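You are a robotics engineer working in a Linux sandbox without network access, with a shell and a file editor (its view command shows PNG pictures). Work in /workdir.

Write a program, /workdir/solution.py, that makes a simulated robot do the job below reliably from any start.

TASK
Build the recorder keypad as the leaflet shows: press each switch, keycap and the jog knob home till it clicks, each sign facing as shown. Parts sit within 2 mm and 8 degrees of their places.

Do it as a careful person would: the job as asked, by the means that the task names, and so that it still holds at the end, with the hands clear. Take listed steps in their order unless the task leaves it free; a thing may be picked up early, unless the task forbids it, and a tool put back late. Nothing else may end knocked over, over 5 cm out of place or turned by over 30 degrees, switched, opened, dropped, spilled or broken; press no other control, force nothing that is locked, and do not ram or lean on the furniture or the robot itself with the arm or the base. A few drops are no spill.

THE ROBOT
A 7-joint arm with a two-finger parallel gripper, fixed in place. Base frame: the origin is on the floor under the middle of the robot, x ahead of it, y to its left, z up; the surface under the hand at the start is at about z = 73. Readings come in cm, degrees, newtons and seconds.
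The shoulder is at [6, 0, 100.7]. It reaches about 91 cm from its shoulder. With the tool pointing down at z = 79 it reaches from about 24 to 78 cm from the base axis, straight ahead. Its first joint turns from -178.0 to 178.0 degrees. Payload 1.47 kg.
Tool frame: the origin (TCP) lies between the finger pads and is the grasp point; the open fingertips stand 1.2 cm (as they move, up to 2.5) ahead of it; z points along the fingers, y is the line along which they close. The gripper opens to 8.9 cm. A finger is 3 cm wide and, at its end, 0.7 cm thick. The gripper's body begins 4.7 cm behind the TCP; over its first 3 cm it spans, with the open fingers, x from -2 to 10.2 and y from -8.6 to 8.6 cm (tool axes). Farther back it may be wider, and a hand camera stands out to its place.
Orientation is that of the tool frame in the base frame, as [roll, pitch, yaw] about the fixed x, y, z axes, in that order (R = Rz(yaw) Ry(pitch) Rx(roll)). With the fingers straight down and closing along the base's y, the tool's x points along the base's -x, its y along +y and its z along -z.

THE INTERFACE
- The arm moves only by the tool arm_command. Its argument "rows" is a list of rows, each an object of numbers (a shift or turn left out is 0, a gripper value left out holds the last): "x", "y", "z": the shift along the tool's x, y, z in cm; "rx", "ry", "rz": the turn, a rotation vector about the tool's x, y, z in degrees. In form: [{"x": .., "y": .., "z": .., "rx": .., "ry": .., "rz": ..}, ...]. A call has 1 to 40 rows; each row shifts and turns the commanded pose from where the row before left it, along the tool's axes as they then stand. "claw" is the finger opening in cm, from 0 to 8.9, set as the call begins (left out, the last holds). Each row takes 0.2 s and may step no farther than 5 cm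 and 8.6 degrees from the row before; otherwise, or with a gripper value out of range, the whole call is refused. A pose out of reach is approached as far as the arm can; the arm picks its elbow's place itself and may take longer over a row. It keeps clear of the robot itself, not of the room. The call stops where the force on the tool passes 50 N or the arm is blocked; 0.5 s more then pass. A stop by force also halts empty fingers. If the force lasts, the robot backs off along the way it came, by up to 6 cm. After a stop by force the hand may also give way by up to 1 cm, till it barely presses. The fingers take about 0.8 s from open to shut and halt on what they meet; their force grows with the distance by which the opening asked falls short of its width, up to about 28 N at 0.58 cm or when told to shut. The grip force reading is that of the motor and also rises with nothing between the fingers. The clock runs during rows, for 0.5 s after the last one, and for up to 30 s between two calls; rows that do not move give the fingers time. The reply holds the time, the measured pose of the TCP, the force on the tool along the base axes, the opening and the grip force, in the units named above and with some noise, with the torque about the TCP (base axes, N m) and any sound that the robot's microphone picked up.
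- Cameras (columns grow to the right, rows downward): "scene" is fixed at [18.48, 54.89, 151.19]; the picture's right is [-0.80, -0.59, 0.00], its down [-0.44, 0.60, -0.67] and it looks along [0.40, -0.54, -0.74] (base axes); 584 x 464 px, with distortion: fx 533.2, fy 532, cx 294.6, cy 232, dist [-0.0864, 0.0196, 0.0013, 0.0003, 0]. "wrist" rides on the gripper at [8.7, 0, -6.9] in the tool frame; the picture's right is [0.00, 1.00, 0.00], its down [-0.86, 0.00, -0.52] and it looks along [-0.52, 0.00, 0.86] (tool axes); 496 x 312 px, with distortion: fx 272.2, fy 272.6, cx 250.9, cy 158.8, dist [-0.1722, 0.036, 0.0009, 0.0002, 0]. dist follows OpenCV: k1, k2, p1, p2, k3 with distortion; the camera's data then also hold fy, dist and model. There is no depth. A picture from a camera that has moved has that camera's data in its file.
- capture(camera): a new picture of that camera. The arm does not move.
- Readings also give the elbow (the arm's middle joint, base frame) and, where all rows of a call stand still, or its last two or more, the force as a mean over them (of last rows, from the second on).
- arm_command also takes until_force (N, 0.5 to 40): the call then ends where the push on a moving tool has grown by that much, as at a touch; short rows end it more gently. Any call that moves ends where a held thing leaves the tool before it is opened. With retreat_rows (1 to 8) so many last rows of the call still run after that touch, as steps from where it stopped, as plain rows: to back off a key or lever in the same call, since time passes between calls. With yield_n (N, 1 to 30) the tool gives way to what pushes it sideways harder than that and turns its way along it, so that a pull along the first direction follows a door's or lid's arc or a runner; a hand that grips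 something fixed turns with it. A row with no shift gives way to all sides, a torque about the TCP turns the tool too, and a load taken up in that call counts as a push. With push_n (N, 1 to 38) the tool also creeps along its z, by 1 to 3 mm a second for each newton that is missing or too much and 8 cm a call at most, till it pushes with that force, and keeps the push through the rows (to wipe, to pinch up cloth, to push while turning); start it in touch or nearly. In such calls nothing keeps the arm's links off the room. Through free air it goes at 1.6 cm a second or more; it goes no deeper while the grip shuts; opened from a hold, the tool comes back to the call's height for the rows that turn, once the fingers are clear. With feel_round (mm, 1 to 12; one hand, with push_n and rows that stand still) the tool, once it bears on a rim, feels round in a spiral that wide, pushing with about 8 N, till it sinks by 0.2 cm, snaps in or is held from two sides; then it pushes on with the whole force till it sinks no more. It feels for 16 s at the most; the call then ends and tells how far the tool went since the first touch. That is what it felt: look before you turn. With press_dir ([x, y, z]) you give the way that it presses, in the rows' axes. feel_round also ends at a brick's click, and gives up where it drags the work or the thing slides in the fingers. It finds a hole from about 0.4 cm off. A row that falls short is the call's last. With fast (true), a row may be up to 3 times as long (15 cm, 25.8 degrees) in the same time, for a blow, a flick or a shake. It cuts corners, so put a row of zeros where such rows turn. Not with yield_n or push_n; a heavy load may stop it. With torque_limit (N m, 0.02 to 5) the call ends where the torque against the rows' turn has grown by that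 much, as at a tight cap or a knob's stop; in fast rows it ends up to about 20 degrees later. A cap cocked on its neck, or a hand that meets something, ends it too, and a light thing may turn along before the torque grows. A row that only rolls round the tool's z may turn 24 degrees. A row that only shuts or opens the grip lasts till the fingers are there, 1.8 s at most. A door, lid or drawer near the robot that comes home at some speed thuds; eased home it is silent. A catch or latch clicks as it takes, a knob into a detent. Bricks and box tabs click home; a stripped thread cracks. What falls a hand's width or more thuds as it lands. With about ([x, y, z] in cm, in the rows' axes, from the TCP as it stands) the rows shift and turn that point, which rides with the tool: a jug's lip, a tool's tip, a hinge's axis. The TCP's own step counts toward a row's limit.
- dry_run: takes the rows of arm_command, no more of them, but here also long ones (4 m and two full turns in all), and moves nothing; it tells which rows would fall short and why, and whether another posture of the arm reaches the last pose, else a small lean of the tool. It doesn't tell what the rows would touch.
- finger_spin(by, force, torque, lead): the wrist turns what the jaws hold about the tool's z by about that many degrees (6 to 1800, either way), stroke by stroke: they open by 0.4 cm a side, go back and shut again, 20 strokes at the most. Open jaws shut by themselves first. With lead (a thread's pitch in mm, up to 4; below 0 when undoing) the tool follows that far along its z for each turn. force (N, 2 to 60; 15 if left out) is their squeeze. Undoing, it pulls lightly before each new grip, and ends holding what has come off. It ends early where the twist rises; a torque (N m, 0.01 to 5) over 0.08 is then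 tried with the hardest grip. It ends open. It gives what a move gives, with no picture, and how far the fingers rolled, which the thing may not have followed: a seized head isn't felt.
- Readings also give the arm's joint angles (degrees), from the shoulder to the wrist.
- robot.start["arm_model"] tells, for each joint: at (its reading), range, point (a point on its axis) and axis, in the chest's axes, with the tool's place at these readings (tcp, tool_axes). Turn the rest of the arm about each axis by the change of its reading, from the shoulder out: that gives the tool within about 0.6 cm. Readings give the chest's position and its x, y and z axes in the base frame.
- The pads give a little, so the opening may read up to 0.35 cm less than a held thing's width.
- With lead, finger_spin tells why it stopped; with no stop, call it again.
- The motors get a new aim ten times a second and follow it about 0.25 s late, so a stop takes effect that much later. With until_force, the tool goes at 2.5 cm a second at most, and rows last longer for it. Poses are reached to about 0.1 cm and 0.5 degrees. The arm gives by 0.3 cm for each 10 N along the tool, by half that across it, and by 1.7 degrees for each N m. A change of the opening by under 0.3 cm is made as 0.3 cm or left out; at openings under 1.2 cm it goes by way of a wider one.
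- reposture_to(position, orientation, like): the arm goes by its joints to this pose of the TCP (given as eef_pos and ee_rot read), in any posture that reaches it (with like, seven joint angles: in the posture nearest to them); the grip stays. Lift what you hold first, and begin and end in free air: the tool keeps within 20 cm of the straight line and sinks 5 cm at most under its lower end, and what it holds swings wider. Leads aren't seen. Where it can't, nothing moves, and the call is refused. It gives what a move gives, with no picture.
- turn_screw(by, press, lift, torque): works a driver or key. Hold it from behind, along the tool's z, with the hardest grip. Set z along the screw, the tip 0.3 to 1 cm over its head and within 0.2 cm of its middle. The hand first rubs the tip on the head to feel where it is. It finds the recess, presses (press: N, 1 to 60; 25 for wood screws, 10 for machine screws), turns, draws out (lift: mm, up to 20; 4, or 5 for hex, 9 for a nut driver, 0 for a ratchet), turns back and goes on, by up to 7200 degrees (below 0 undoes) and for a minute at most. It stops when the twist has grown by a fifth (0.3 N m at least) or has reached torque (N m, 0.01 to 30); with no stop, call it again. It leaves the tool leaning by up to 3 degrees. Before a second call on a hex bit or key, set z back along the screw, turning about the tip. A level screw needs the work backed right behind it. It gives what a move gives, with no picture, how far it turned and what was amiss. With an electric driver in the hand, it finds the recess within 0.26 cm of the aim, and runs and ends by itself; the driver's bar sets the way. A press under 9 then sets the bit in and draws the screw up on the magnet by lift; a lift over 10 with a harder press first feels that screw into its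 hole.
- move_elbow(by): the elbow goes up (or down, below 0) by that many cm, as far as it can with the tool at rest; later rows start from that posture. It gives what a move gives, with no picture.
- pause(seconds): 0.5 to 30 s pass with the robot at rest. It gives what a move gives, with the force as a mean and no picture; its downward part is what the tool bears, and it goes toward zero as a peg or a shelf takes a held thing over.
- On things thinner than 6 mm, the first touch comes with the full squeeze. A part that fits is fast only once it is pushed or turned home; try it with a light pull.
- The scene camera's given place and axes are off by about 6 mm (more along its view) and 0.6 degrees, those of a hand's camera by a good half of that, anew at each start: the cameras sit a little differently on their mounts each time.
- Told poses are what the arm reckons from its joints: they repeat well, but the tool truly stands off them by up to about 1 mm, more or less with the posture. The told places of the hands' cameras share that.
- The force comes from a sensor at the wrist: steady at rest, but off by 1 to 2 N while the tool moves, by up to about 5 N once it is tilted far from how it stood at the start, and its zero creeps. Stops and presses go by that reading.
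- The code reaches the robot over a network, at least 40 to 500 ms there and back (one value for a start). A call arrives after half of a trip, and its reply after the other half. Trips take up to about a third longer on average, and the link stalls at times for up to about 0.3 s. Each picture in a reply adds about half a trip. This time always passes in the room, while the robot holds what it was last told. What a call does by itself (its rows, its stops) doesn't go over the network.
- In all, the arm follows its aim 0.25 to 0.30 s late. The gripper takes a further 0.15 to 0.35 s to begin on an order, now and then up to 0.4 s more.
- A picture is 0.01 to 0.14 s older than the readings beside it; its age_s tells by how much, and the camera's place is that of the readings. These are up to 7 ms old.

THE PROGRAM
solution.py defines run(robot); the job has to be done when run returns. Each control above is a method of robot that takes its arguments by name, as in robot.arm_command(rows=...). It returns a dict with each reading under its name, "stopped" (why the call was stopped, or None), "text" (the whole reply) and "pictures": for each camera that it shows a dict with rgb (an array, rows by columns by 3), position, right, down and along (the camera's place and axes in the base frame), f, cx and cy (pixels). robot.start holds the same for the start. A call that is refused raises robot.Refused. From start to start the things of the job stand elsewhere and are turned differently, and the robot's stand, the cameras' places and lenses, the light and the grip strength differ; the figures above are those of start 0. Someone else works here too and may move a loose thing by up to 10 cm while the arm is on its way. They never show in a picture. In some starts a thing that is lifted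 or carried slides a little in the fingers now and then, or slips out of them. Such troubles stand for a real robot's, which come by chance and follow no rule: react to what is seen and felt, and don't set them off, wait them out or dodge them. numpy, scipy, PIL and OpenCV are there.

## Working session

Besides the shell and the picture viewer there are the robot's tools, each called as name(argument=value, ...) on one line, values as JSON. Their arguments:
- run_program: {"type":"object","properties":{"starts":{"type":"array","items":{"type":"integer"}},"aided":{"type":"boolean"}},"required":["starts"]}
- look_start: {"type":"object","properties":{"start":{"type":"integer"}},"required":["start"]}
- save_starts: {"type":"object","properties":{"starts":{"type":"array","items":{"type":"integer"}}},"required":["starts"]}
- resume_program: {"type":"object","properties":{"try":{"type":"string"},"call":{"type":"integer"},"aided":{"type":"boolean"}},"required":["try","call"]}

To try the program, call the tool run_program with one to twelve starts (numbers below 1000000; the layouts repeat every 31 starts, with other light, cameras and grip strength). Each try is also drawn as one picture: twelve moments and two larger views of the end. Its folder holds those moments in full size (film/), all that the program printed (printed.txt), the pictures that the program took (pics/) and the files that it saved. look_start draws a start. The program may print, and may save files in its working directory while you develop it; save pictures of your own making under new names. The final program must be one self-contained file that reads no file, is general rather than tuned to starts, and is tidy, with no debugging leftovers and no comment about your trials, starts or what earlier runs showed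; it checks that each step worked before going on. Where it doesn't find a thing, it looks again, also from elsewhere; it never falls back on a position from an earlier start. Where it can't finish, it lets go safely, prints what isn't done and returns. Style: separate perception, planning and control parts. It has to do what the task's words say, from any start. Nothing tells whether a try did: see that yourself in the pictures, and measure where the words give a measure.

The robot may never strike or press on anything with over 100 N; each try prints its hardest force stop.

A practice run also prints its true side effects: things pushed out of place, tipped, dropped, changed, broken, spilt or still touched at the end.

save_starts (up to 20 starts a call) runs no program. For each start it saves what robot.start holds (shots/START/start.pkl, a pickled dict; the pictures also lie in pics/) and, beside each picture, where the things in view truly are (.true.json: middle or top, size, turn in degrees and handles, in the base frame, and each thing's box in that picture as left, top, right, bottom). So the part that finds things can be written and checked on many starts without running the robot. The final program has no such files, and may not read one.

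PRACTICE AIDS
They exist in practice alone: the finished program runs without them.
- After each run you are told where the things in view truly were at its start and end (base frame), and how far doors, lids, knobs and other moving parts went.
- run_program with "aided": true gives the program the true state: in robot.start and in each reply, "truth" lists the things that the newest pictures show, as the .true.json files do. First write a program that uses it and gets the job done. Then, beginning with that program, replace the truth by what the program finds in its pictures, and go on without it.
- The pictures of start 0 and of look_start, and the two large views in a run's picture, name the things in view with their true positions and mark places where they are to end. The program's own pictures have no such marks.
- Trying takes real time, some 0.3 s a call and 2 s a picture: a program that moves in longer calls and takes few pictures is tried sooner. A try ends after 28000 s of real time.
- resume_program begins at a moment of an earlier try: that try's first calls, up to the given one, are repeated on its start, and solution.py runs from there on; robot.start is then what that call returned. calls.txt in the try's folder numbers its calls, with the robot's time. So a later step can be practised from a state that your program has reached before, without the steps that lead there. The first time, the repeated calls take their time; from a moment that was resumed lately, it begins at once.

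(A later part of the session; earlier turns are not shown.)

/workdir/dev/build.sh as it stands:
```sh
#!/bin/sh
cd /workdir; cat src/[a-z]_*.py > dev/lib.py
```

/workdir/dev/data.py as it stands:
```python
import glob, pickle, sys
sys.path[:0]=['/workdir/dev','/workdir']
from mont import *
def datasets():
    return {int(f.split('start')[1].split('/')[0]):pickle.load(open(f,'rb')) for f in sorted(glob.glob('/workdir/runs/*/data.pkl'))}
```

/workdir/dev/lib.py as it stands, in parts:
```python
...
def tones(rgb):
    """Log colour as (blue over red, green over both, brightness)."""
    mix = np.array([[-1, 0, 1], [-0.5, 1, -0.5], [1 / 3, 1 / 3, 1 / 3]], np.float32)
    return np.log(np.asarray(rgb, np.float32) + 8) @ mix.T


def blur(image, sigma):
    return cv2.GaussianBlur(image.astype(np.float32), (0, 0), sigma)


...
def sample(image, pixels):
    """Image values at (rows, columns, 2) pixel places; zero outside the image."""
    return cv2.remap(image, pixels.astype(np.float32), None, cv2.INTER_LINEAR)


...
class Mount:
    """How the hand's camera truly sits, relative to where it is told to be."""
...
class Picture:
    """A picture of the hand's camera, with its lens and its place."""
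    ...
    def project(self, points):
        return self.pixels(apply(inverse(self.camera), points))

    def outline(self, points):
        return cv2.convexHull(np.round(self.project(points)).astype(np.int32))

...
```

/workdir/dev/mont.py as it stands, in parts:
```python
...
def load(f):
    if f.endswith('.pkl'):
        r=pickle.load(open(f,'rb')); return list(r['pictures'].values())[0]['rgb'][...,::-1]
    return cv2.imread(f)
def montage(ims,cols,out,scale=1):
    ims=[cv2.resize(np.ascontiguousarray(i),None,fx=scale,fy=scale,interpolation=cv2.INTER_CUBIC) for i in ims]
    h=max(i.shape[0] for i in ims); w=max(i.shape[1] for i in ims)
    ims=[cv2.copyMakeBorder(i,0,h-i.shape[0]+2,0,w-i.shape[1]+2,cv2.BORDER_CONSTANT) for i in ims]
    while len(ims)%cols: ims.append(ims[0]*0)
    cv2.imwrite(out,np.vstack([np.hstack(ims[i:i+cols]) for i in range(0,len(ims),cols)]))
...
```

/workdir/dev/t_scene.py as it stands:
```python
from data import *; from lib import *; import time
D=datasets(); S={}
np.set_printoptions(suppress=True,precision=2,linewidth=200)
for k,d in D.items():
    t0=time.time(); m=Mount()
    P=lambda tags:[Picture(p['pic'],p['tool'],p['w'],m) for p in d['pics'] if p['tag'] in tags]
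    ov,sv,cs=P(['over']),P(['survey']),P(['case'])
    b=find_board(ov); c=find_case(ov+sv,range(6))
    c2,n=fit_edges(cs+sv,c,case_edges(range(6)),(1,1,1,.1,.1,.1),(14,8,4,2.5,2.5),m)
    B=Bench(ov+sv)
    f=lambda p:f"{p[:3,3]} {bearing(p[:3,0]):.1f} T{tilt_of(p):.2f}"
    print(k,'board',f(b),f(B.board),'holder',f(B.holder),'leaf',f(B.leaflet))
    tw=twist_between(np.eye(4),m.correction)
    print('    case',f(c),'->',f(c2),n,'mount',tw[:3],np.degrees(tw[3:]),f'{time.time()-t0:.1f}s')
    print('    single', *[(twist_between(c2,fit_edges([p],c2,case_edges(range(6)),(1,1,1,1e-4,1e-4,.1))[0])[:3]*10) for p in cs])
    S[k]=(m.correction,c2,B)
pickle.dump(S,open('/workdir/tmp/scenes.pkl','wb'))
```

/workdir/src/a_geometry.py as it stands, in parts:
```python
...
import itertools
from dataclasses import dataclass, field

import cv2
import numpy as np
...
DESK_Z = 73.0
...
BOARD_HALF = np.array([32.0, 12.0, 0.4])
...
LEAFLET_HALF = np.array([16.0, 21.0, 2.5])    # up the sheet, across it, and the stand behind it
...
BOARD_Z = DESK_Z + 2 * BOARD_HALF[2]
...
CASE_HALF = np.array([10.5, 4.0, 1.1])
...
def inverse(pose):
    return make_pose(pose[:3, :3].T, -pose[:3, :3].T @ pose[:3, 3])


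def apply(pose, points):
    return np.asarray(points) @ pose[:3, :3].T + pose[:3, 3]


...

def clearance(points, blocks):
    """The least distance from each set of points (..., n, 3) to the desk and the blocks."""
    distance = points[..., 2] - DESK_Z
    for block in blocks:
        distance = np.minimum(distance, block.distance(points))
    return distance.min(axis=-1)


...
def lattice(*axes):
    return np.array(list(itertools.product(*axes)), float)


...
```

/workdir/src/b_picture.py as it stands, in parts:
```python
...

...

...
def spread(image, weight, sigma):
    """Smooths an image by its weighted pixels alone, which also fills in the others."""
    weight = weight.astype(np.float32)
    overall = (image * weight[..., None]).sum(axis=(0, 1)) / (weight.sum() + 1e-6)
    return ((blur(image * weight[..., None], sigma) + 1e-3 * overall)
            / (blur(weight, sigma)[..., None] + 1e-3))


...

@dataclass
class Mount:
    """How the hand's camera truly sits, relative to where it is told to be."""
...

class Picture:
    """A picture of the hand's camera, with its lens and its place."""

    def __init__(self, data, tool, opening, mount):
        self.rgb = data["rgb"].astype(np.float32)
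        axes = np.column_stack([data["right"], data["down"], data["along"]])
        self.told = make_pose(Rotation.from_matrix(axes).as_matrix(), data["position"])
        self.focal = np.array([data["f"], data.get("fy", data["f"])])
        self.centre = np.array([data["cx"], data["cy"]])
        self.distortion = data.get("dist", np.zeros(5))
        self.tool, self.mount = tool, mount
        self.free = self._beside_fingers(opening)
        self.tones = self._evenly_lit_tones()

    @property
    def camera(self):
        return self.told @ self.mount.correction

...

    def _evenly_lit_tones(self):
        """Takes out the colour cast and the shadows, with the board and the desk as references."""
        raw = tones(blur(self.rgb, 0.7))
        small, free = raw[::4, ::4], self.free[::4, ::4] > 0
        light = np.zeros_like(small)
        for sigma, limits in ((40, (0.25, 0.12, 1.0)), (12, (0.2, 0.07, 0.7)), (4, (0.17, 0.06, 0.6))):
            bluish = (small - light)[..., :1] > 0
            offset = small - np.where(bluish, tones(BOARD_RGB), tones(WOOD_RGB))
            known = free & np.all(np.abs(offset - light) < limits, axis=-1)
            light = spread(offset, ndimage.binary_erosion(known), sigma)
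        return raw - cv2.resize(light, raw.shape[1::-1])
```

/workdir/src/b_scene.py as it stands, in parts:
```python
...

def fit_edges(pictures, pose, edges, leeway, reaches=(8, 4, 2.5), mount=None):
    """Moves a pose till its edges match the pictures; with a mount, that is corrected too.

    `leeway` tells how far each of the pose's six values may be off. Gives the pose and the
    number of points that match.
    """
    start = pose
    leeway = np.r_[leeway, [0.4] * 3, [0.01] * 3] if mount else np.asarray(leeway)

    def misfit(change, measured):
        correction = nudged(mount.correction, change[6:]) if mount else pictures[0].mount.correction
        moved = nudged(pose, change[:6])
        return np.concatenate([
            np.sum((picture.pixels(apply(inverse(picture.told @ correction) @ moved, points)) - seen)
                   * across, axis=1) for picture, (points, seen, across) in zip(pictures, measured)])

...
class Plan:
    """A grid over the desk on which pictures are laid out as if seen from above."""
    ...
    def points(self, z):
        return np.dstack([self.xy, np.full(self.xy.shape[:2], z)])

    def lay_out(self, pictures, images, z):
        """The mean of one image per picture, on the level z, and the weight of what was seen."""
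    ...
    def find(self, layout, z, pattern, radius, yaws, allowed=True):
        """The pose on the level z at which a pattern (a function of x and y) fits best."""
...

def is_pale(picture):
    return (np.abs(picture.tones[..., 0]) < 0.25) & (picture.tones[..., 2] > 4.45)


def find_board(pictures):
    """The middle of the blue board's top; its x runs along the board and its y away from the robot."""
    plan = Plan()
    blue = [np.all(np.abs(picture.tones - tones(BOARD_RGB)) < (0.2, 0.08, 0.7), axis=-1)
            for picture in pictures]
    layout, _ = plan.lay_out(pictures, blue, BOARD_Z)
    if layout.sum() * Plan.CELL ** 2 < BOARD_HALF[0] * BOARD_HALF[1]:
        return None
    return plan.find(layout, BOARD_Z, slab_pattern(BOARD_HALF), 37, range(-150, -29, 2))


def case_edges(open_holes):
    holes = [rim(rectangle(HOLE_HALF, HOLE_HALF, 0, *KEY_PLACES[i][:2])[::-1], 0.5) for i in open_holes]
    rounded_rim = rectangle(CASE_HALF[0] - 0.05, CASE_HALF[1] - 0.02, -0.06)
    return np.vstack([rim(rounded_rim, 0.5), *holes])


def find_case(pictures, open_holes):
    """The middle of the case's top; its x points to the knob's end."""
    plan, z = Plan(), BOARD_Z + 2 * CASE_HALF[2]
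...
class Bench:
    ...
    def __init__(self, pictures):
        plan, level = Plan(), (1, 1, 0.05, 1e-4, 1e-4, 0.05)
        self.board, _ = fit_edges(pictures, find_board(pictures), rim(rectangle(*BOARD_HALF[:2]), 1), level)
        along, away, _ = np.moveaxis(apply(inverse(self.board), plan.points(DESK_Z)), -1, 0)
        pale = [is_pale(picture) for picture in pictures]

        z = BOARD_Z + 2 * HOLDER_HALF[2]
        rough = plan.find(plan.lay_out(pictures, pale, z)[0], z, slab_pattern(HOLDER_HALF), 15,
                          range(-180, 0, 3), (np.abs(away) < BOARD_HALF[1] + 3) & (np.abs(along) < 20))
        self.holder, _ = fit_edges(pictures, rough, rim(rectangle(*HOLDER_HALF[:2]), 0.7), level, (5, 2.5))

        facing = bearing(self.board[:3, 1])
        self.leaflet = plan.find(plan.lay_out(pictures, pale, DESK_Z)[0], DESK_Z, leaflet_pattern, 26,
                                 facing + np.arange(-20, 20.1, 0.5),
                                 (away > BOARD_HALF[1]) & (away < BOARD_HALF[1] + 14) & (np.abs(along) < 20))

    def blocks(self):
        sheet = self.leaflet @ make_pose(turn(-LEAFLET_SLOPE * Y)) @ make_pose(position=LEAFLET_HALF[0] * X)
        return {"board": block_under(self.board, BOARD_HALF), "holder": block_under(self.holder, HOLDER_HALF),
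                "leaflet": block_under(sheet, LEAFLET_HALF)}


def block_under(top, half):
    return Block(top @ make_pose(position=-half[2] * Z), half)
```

```bash
cd /workdir; python3 - <<'E'
s=open('/workdir/src/b_scene.py').read()
i=s.index('def is_pale('); j=s.index('def case_edges')
s=s[:i]+'''def is_pale(picture):
    return (np.abs(picture.tones[..., 0] - 0.02) < 0.22) & (picture.tones[..., 2] > 4.45)


def is_like(picture, rgb):
    """The pixels that have a surface's colour, lit or in shadow."""
    return np.all(np.abs(picture.tones - tones(rgb) + 0.3 * Z) < (0.22, 0.08, 0.8), axis=-1)


def find_board(pictures):
    """The middle of the blue board's top; its x runs along the board and its y away from the robot."""
    plan = Plan()
    blue, seen = plan.lay_out(pictures, [is_like(picture, BOARD_RGB) for picture in pictures], BOARD_Z)
    if blue.sum() * Plan.CELL ** 2 < 1.5 * BOARD_HALF[0] * BOARD_HALF[1]:
        return None

    def pattern(x, y):
        return (np.abs(x) < BOARD_HALF[0]) & (np.abs(y) < BOARD_HALF[1])

    return plan.find(np.where(seen > 0, blue - 0.3, 0), BOARD_Z, pattern, 35, range(-150, -29, 2))


'''+s[j:]
i=s.index('        self.leaflet = plan.find'); j=s.index('    def blocks')
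s=s[:i]+'''        rough = plan.find(plan.lay_out(pictures, pale, DESK_Z)[0], DESK_Z, leaflet_pattern, 26,
                          facing + np.arange(-20, 20.1, 0.5),
                          (away > BOARD_HALF[1]) & (away < BOARD_HALF[1] + 14) & (np.abs(along) < 20))
        foot = lattice([0], np.arange(1 - LEAFLET_HALF[1], LEAFLET_HALF[1] - 1), [0], [1], [0], [0])
        self.leaflet, _ = fit_edges(pictures, rough, foot, (1, 1e-3, 1e-3, 1e-4, 1e-4, 0.05))

'''+s[j:]
open('/workdir/src/b_scene.py','w').write(s)

s=open('/workdir/src/a_geometry.py').read()
s=s.replace('''def clearance(points''','''    def corners(self):
        return apply(self.pose, lattice(*np.outer(self.half, [-1, 1])))

    def top_under(self, points):
        """The height of its top under each point; the desk's where a point is not over it."""
        local = apply(inverse(self.pose), points)
        over = np.all(np.abs(local[..., :2]) < self.half[:2], axis=-1)
        return np.where(over, points[..., 2] - local[..., 2] + self.half[2], DESK_Z)


def clearance(points''').replace("0)\n\n\n    def corners","0)\n\n    def corners")
open('/workdir/src/a_geometry.py','w').write(s)
E
cat > src/c_search.py <<'E'
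def veil(picture, blocks):
    """The pixels that show the blocks."""
    mask = np.zeros(picture.free.shape, np.uint8)
    for block in blocks:
        for piece in np.linspace(-5, 5, 6) / 6:
            shares = lattice([piece - 1 / 6, piece + 1 / 6], np.linspace(-1, 1, 2), [-1, 1])
            cv2.fillConvexPoly(mask, picture.outline(apply(block.pose, shares * block.half)), 1)
    return cv2.dilate(mask, np.ones((5, 5), np.uint8)) > 0


def find_spots(pictures, blocks):
    """Where something lies that is not part of the bench, and a plan of all such things."""
    plan = Plan()
    floor = np.max([blocks[name].top_under(plan.points(BOARD_Z)) for name in ("board", "holder", "case")], axis=0)
    odd, coloured = [], []
    for picture in pictures:
        ground = is_like(picture, BOARD_RGB) | is_like(picture, WOOD_RGB)
        neutral = np.all(np.abs(picture.tones[..., :2]) < (0.3, 0.1), axis=-1)
        coloured.append(~ground & ~neutral)
        odd.append(~ground & ~(is_pale(picture) & neutral & veil(picture, [blocks["holder"], blocks["case"]])))
    (odd, seen), (coloured, _) = (plan.lay_out(pictures, images, floor + 0.7) for images in (odd, coloured))
    return plan, floor, odd, coloured, seen


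E
sh dev/build.sh; (cd dev; python3 t_scene.py | grep board | cut -c1-220)
cat > tmp/v15.py <<'E'
import sys; sys.path[:0]=['/workdir/dev']
from parts import *
D=datasets(); S=pickle.load(open('tmp/scenes.pkl','rb')); ims=[]
for k,d in D.items():
    m=Mount(S[k][0],3); Ps=[Picture(p['pic'],p['tool'],p['w'],m) for p in d['pics'] if p['tag'] in('survey',)]
    B=dict(S[k][2].blocks(),case=block_under(S[k][1],CASE_HALF))
    plan,floor,odd,col,seen=find_spots(Ps,B)
    ims.append((np.dstack([odd,odd,np.maximum(odd-col,0)+.2*(seen==0)])*255).astype(np.uint8)[:,20:-20])
montage(ims,5,'tmp/m.png',1.8)
E
python3 tmp/v15.py
```

```text
17 board [59.8 12.9 73.8] -90.0 T0.00 [59.93 12.37 73.55] -90.0 T0.00 holder [68.43 12.37 74.91] -90.0 T0.00 leaf [77.73 11.4  73.  ] 1.0 T0.00
19 board [59.8  2.4 73.8] -90.0 T0.00 [59.92  2.25 73.61] -90.1 T0.00 holder [68.41  2.23 74.95] -90.0 T0.00 leaf [78.01  2.1  73.  ] -0.1 T0.00
37 board [60.4 18.  73.8] -90.0 T0.00 [60.13 17.34 73.67] -90.0 T0.00 holder [68.6  17.35 75.05] -90.0 T0.00 leaf [77.27 16.2  73.  ] 1.3 T0.00
42 board [59.2 12.3 73.8] -90.0 T0.00 [60.03 12.4  73.64] -90.0 T0.00 holder [68.51 12.4  75.  ] -90.0 T0.00 leaf [76.66 12.   73.  ] -0.8 T0.00
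43 board [ 60.4 -17.4  73.8] -90.0 T0.00 [ 59.91 -17.75  73.56] -90.0 T0.00 holder [ 68.42 -17.77  74.9 ] -90.1 T0.00 leaf [ 77.99 -18.    73.  ] -0.1 T0.00
46 board [64.3 12.9 73.8] -90.0 T0.00 [64.95 12.35 73.6 ] -89.9 T0.00 holder [73.4  12.29 74.95] -89.9 T0.00 leaf [83.09 12.3  73.  ] 0.1 T0.00
48 board [60.1 12.3 73.8] -90.0 T0.00 [59.98 12.33 73.57] -90.0 T0.00 holder [68.46 12.3  74.93] -90.0 T0.00 leaf [77.77 11.4  73.  ] 0.9 T0.00
52 board [60.1 12.6 73.8] -90.0 T0.00 [59.98 12.32 73.59] -90.0 T0.00 holder [68.45 12.31 74.95] -90.1 T0.00 leaf [78.12 12.6  73.  ] -0.1 T0.00
53 board [59.8 12.6 73.8] -90.0 T0.00 [59.99 12.22 73.59] -90.1 T0.00 holder [68.46 12.2  74.94] -90.1 T0.00 leaf [78.12 12.3  73.  ] -0.1 T0.00
61 board [60.4  1.8 73.8] -90.0 T0.00 [60.06  2.29 73.62] -90.1 T0.00 holder [56.45  1.21 74.91] -89.9 T0.00 leaf [78.15  2.4  73.  ] -0.0 T0.00
```

View /workdir/tmp/m.png

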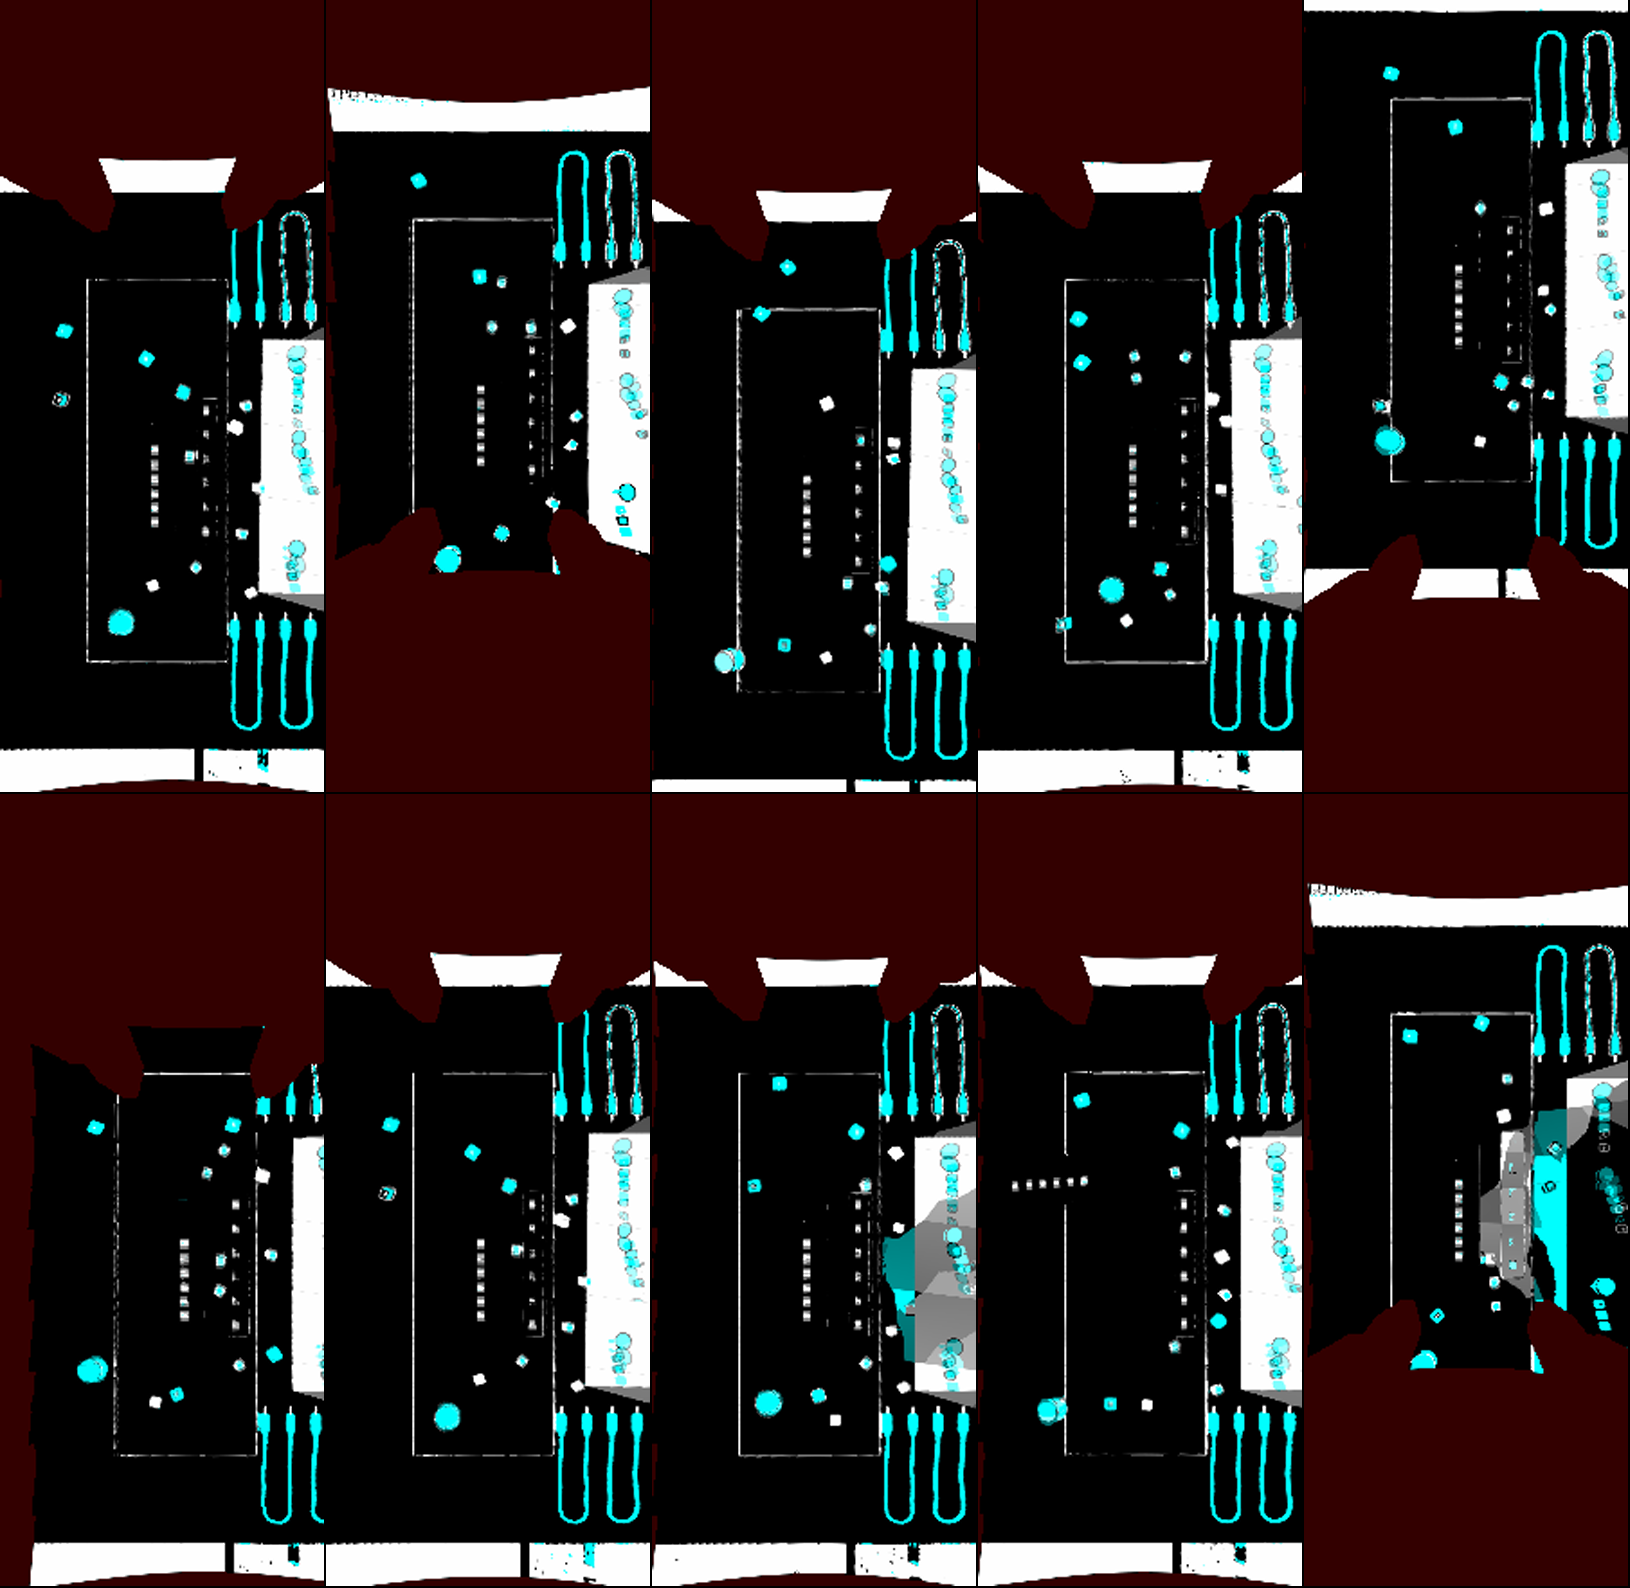

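```bash
cd /workdir; cat > tmp/v16.py <<'E'
import sys; sys.path[:0]=['/workdir/dev']
from parts import *
D=datasets(); S=pickle.load(open('tmp/scenes.pkl','rb'))
for k,d in D.items():
    m=Mount(S[k][0],4); B=S[k][2]; out=[[],[],[]]
    for p in d['pics'][1:]:
        P=Picture(p['pic'],p['tool'],p['w'],m); T=tones(blur(P.rgb,1))
        for o,pts in zip(out,(apply(B.board,lattice(np.arange(-30,30,.5),[-10,-8,-6],[0])),apply(B.board,lattice(np.arange(-20,20,.5),[-16,-14,15],[-.8])),apply(B.holder,lattice(np.arange(-11,11,.3),[-1.2,1.2],[0])))):
            px=P.project(pts)[None]; v=sample(T,px)[sample(P.free,px)>.99]
            if len(v)>30: o.append(np.median(v,0))
    print(k,*[f'{np.mean(o,0)} {np.std(o,0)} |' for o in out])
E
python3 tmp/v16.py
```

```text
17 [ 0.43 -0.02  4.58] [0.07 0.   0.15] | [-0.33  0.06  4.94] [0.03 0.01 0.08] | [-0.04  0.02  5.13] [0.   0.   0.05] |
19 [0.29 0.02 4.47] [0.   0.   0.11] | [-0.51  0.11  4.85] [0.03 0.01 0.1 ] | [-0.2   0.06  5.06] [0.01 0.   0.07] |
37 [ 0.35 -0.    4.61] [0.12 0.   0.22] | [-0.4   0.09  4.83] [0.04 0.01 0.15] | [-0.08  0.04  5.04] [0.  0.  0.1] |
42 [ 0.37 -0.01  4.66] [0.12 0.   0.23] | [-0.36  0.07  4.92] [0.03 0.01 0.1 ] | [-0.05  0.02  5.13] [0.   0.   0.06] |
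43 [ 0.42 -0.01  4.46] [0.02 0.   0.09] | [-0.36  0.08  4.8 ] [0.04 0.01 0.14] | [-0.07  0.03  4.91] [0.01 0.   0.09] |
46 [ 0.42 -0.01  4.51] [0.07 0.   0.09] | [-0.34  0.07  4.89] [0.05 0.01 0.09] | [-0.05  0.02  5.07] [0.   0.   0.06] |
48 [ 0.29 -0.02  4.56] [0.07 0.   0.18] | [-0.47  0.07  4.89] [0.05 0.01 0.12] | [-0.16  0.02  5.13] [0.01 0.   0.05] |
52 [ 0.19 -0.02  4.67] [0.09 0.   0.19] | [-0.57  0.08  4.95] [0.04 0.01 0.09] | [-0.24  0.02  5.19] [0.   0.   0.06] |
53 [0.35 0.   4.42] [0.02 0.   0.07] | [-0.34  0.07  4.76] [0.14 0.03 0.13] | [-0.12  0.04  4.98] [0.01 0.   0.05] |
61 [ 0.18 -0.01  4.36] [0.1  0.   0.08] | [-0.6   0.08  4.72] [0.04 0.01 0.08] | [-0.11  0.    4.66] [0.05 0.   0.19] |
```

```bash
cd /workdir; python3 - <<'E'
s=open('/workdir/src/b_picture.py').read()
s=s.replace('''BOARD_RGB = np.array([70.0, 87.0, 111.0])
WOOD_RGB = np.array([168.0, 146.0, 108.0])''','''BOARD_TONES = np.array([0.44, -0.02, 4.56], np.float32)
WOOD_TONES = np.array([-0.36, 0.07, 4.95], np.float32)''')
i=s.index('@dataclass\nclass Mount'); j=s.index('class Picture')
s=s[:i]+'''def colour_cast(pictures):
    """The shift in tone that best explains both the board's blue and the desk's brown."""
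    seen = np.vstack([tones(blur(picture.rgb, 1.5))[picture.free > 0][::7] for picture in pictures])
    bins = np.linspace(-0.6, 0.6, 121), np.linspace(-0.2, 0.2, 81)
    votes = np.prod([ndimage.gaussian_filter(np.histogram2d(*(seen - surface)[:, :2].T, bins)[0], 2)
                     for surface in (BOARD_TONES, WOOD_TONES)], axis=0)
    best = np.unravel_index(votes.argmax(), votes.shape)
    return np.float32([*(edges[k:k + 2].mean() for edges, k in zip(bins, best)), 0])


@dataclass
class Calibration:
    """How the hand's camera truly sits, relative to where it is told to be, and how it tints."""
    correction: np.ndarray = field(default_factory=make_pose)
    margin: int = 12    # pixels by which the fingers may be off in a picture
    cast: np.ndarray = None


'''+s[j:]
s=s.replace("opening, mount):","opening, calibration):").replace("self.tool, self.mount = tool, mount","self.tool, self.calibration = tool, calibration").replace("self.mount.","self.calibration.")
s=s.replace("        self.tones = self._evenly_lit_tones()\n","")
i=s.index('    def _evenly_lit_tones')
s=s[:i]+'''    @cached_property
    def tones(self):
        """Without the colour cast and the broad shadows, for which board and desk are the reference."""
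        raw = tones(blur(self.rgb, 0.7)) - self.calibration.cast
        small = raw[::4, ::4]
        offset = small - np.where(small[..., :1] > 0, BOARD_TONES, WOOD_TONES)
        known = (self.free[::4, ::4] > 0) & np.all(np.abs(offset) < (0.16, 0.05, 0.9), axis=-1)
        light = spread(offset, ndimage.binary_erosion(known), 7)
        raw[..., 2] -= cv2.resize(light[..., 2], raw.shape[1::-1])
        return raw


'''
open('/workdir/src/b_picture.py','w').write(s)
s=open('/workdir/src/a_geometry.py').read()
s=s.replace("from dataclasses import dataclass, field\n","from dataclasses import dataclass, field\nfrom functools import cached_property\n")
open('/workdir/src/a_geometry.py','w').write(s)
s=open('/workdir/src/b_scene.py').read()
s=s.replace("reaches=(8, 4, 2.5), mount=None):","reaches=(8, 4, 2.5), calibrate=False):").replace("with a mount, that is corrected too.","with `calibrate`, the camera moves too.")
s=s.replace("    start = pose\n","    start, calibration = pose, pictures[0].calibration\n").replace("pictures[0].mount.correction","calibration.correction").replace("if mount","if calibrate").replace("mount.correction","calibration.correction")
s=s.replace('''def is_like(picture, rgb):''','''def is_like(picture, surface):''').replace("picture.tones - tones(rgb) + 0.3 * Z) < (0.22, 0.08, 0.8)","picture.tones - surface * (1.1, 1.1, 0.93)) < (0.21, 0.07, 0.8)")
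s=s.replace("BOARD_RGB","BOARD_TONES").replace("(np.abs(picture.tones[..., 0] - 0.02) < 0.22)","(np.abs(picture.tones[..., 0] - 0.04) < 0.22)")
open('/workdir/src/b_scene.py','w').write(s)
for f in ('c_parts','c_search'):
    s=open(f'/workdir/src/{f}.py').read()
    s=s.replace("tones(BOARD_RGB)","BOARD_TONES").replace("tones(WOOD_RGB)","WOOD_TONES").replace("BOARD_RGB","BOARD_TONES").replace("WOOD_RGB","WOOD_TONES")
    open(f'/workdir/src/{f}.py','w').write(s)
s=open('/workdir/dev/t_scene.py').read()
s=s.replace("m=Mount()","m=Calibration()").replace("    b=find_board","    m.cast=colour_cast(ov); print(m.cast)\n    b=find_board").replace("2.5,2.5),m)","2.5,2.5),True)").replace("S[k]=(m.correction,","m.margin=3; S[k]=(m,")
open('/workdir/dev/t_scene.py','w').write(s)
E
sed -i 's/Mount(S\[k\]\[0\],[34])/S[k][0]/' dev/parts.py tmp/v1[0-9].py
sh dev/build.sh; (cd dev; python3 t_scene.py | grep -v -E "single|case" | cut -c1-220); python3 tmp/v13.py;  python3 tmp/v15.py
```

```text
[ 0. -0.  0.]
17 board [59.8 13.2 73.8] -90.0 T0.00 [59.93 12.37 73.55] -90.0 T0.00 holder [68.43 12.37 74.91] -90.0 T0.00 leaf [77.73 11.4  73.  ] 1.0 T0.00
[-0.16  0.04  0.  ]
19 board [59.8  2.4 73.8] -90.0 T0.00 [59.92  2.25 73.61] -90.1 T0.00 holder [68.41  2.23 74.95] -90.0 T0.00 leaf [78.01  2.1  73.  ] -0.1 T0.00
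[-0.04  0.02  0.  ]
37 board [60.4 18.  73.8] -90.0 T0.00 [60.13 17.34 73.67] -90.0 T0.00 holder [68.6  17.35 75.05] -90.0 T0.00 leaf [77.26 16.5  73.  ] 1.3 T0.00
[-0.01  0.01  0.  ]
42 board [59.2 12.3 73.8] -90.0 T0.00 [60.03 12.4  73.64] -90.0 T0.00 holder [68.51 12.4  75.  ] -90.0 T0.00 leaf [76.66 12.   73.  ] -0.8 T0.00
[-0.01  0.01  0.  ]
43 board [ 60.4 -17.4  73.8] -90.0 T0.00 [ 59.91 -17.75  73.56] -90.0 T0.00 holder [ 68.42 -17.77  74.9 ] -90.1 T0.00 leaf [ 77.99 -18.    73.  ] -0.1 T0.00
[-0.01  0.01  0.  ]
46 board [64.3 12.9 73.8] -90.0 T0.00 [64.95 12.35 73.6 ] -89.9 T0.00 holder [73.4  12.29 74.95] -89.9 T0.00 leaf [83.09 12.3  73.  ] 0.1 T0.00
[-0.12  0.    0.  ]
48 board [60.1 12.3 73.8] -90.0 T0.00 [59.98 12.33 73.57] -90.0 T0.00 holder [68.46 12.3  74.93] -90.0 T0.00 leaf [77.77 11.4  73.  ] 0.9 T0.00
[-0.2   0.01  0.  ]
52 board [60.1 12.6 73.8] -90.0 T0.00 [59.98 12.32 73.59] -90.0 T0.00 holder [68.45 12.31 74.95] -90.1 T0.00 leaf [78.12 12.6  73.  ] -0.1 T0.00
[-0.08  0.02  0.  ]
53 board [59.8 12.6 73.8] -90.0 T0.00 [59.99 12.22 73.59] -90.1 T0.00 holder [68.46 12.2  74.94] -90.1 T0.00 leaf [78.12 12.3  73.  ] -0.1 T0.00
[-0.22  0.01  0.  ]
61 board [60.1  1.8 73.8] -90.0 T0.00 [60.06  2.29 73.62] -90.1 T0.00 holder [68.5   2.32 74.95] -90.0 T0.00 leaf [78.15  2.1  73.  ] -0.0 T0.00Traceback (most recent call last):
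  File "/workdir/tmp/v13.py", line 19, in <module>
    sh=SHAPES[kind]; q=refine(V[:6],sh,true_upright(t),(.1,.1,.1,0,0,.03),(1,.7,.7))[0]
                       ~~~~~~^^^^^^^^^^^^^^^^^^^^^^^^^^^^^^^^^^^^^^^^^^^^^^^^^^^^^^^
  File "/workdir/dev/lib.py", line 679, in refine
    motion = np.hstack([window.motion(pose, freedom) for window in windows])
                        ~~~~~~~~~~~~~^^^^^^^^^^^^^^^
  File "/workdir/dev/lib.py", line 648, in motion
    rest, *moved = (self.picture.project(apply(turned_about(pose, self.shape.middle, 0.01 * twist),
    ^^^^^^^^^^^^
  File "/workdir/dev/lib.py", line 648, in <genexpr>
    rest, *moved = (self.picture.project(apply(turned_about(pose, self.shape.middle, 0.01 * twist),
                                               ~~~~~~~~~~~~^^^^^^^^^^^^^^^^^^^^^^^^^^^^^^^^^^^^^^^
  File "/workdir/dev/lib.py", line 670, in turned_about
    return nudged(pose @ make_pose(position=point), twist) @ make_pose(position=-point)
           ~~~~~~^^^^^^^^^^^^^^^^^^^^^^^^^^^^^^^^^^^^^^^^^
  File "/workdir/dev/lib.py", line 94, in nudged
    return pose @ make_pose(turn(np.degrees(twist[3:])), twist[:3])
                                            ~~~~~^^^^
TypeError: 'float' object is not subscriptable
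```

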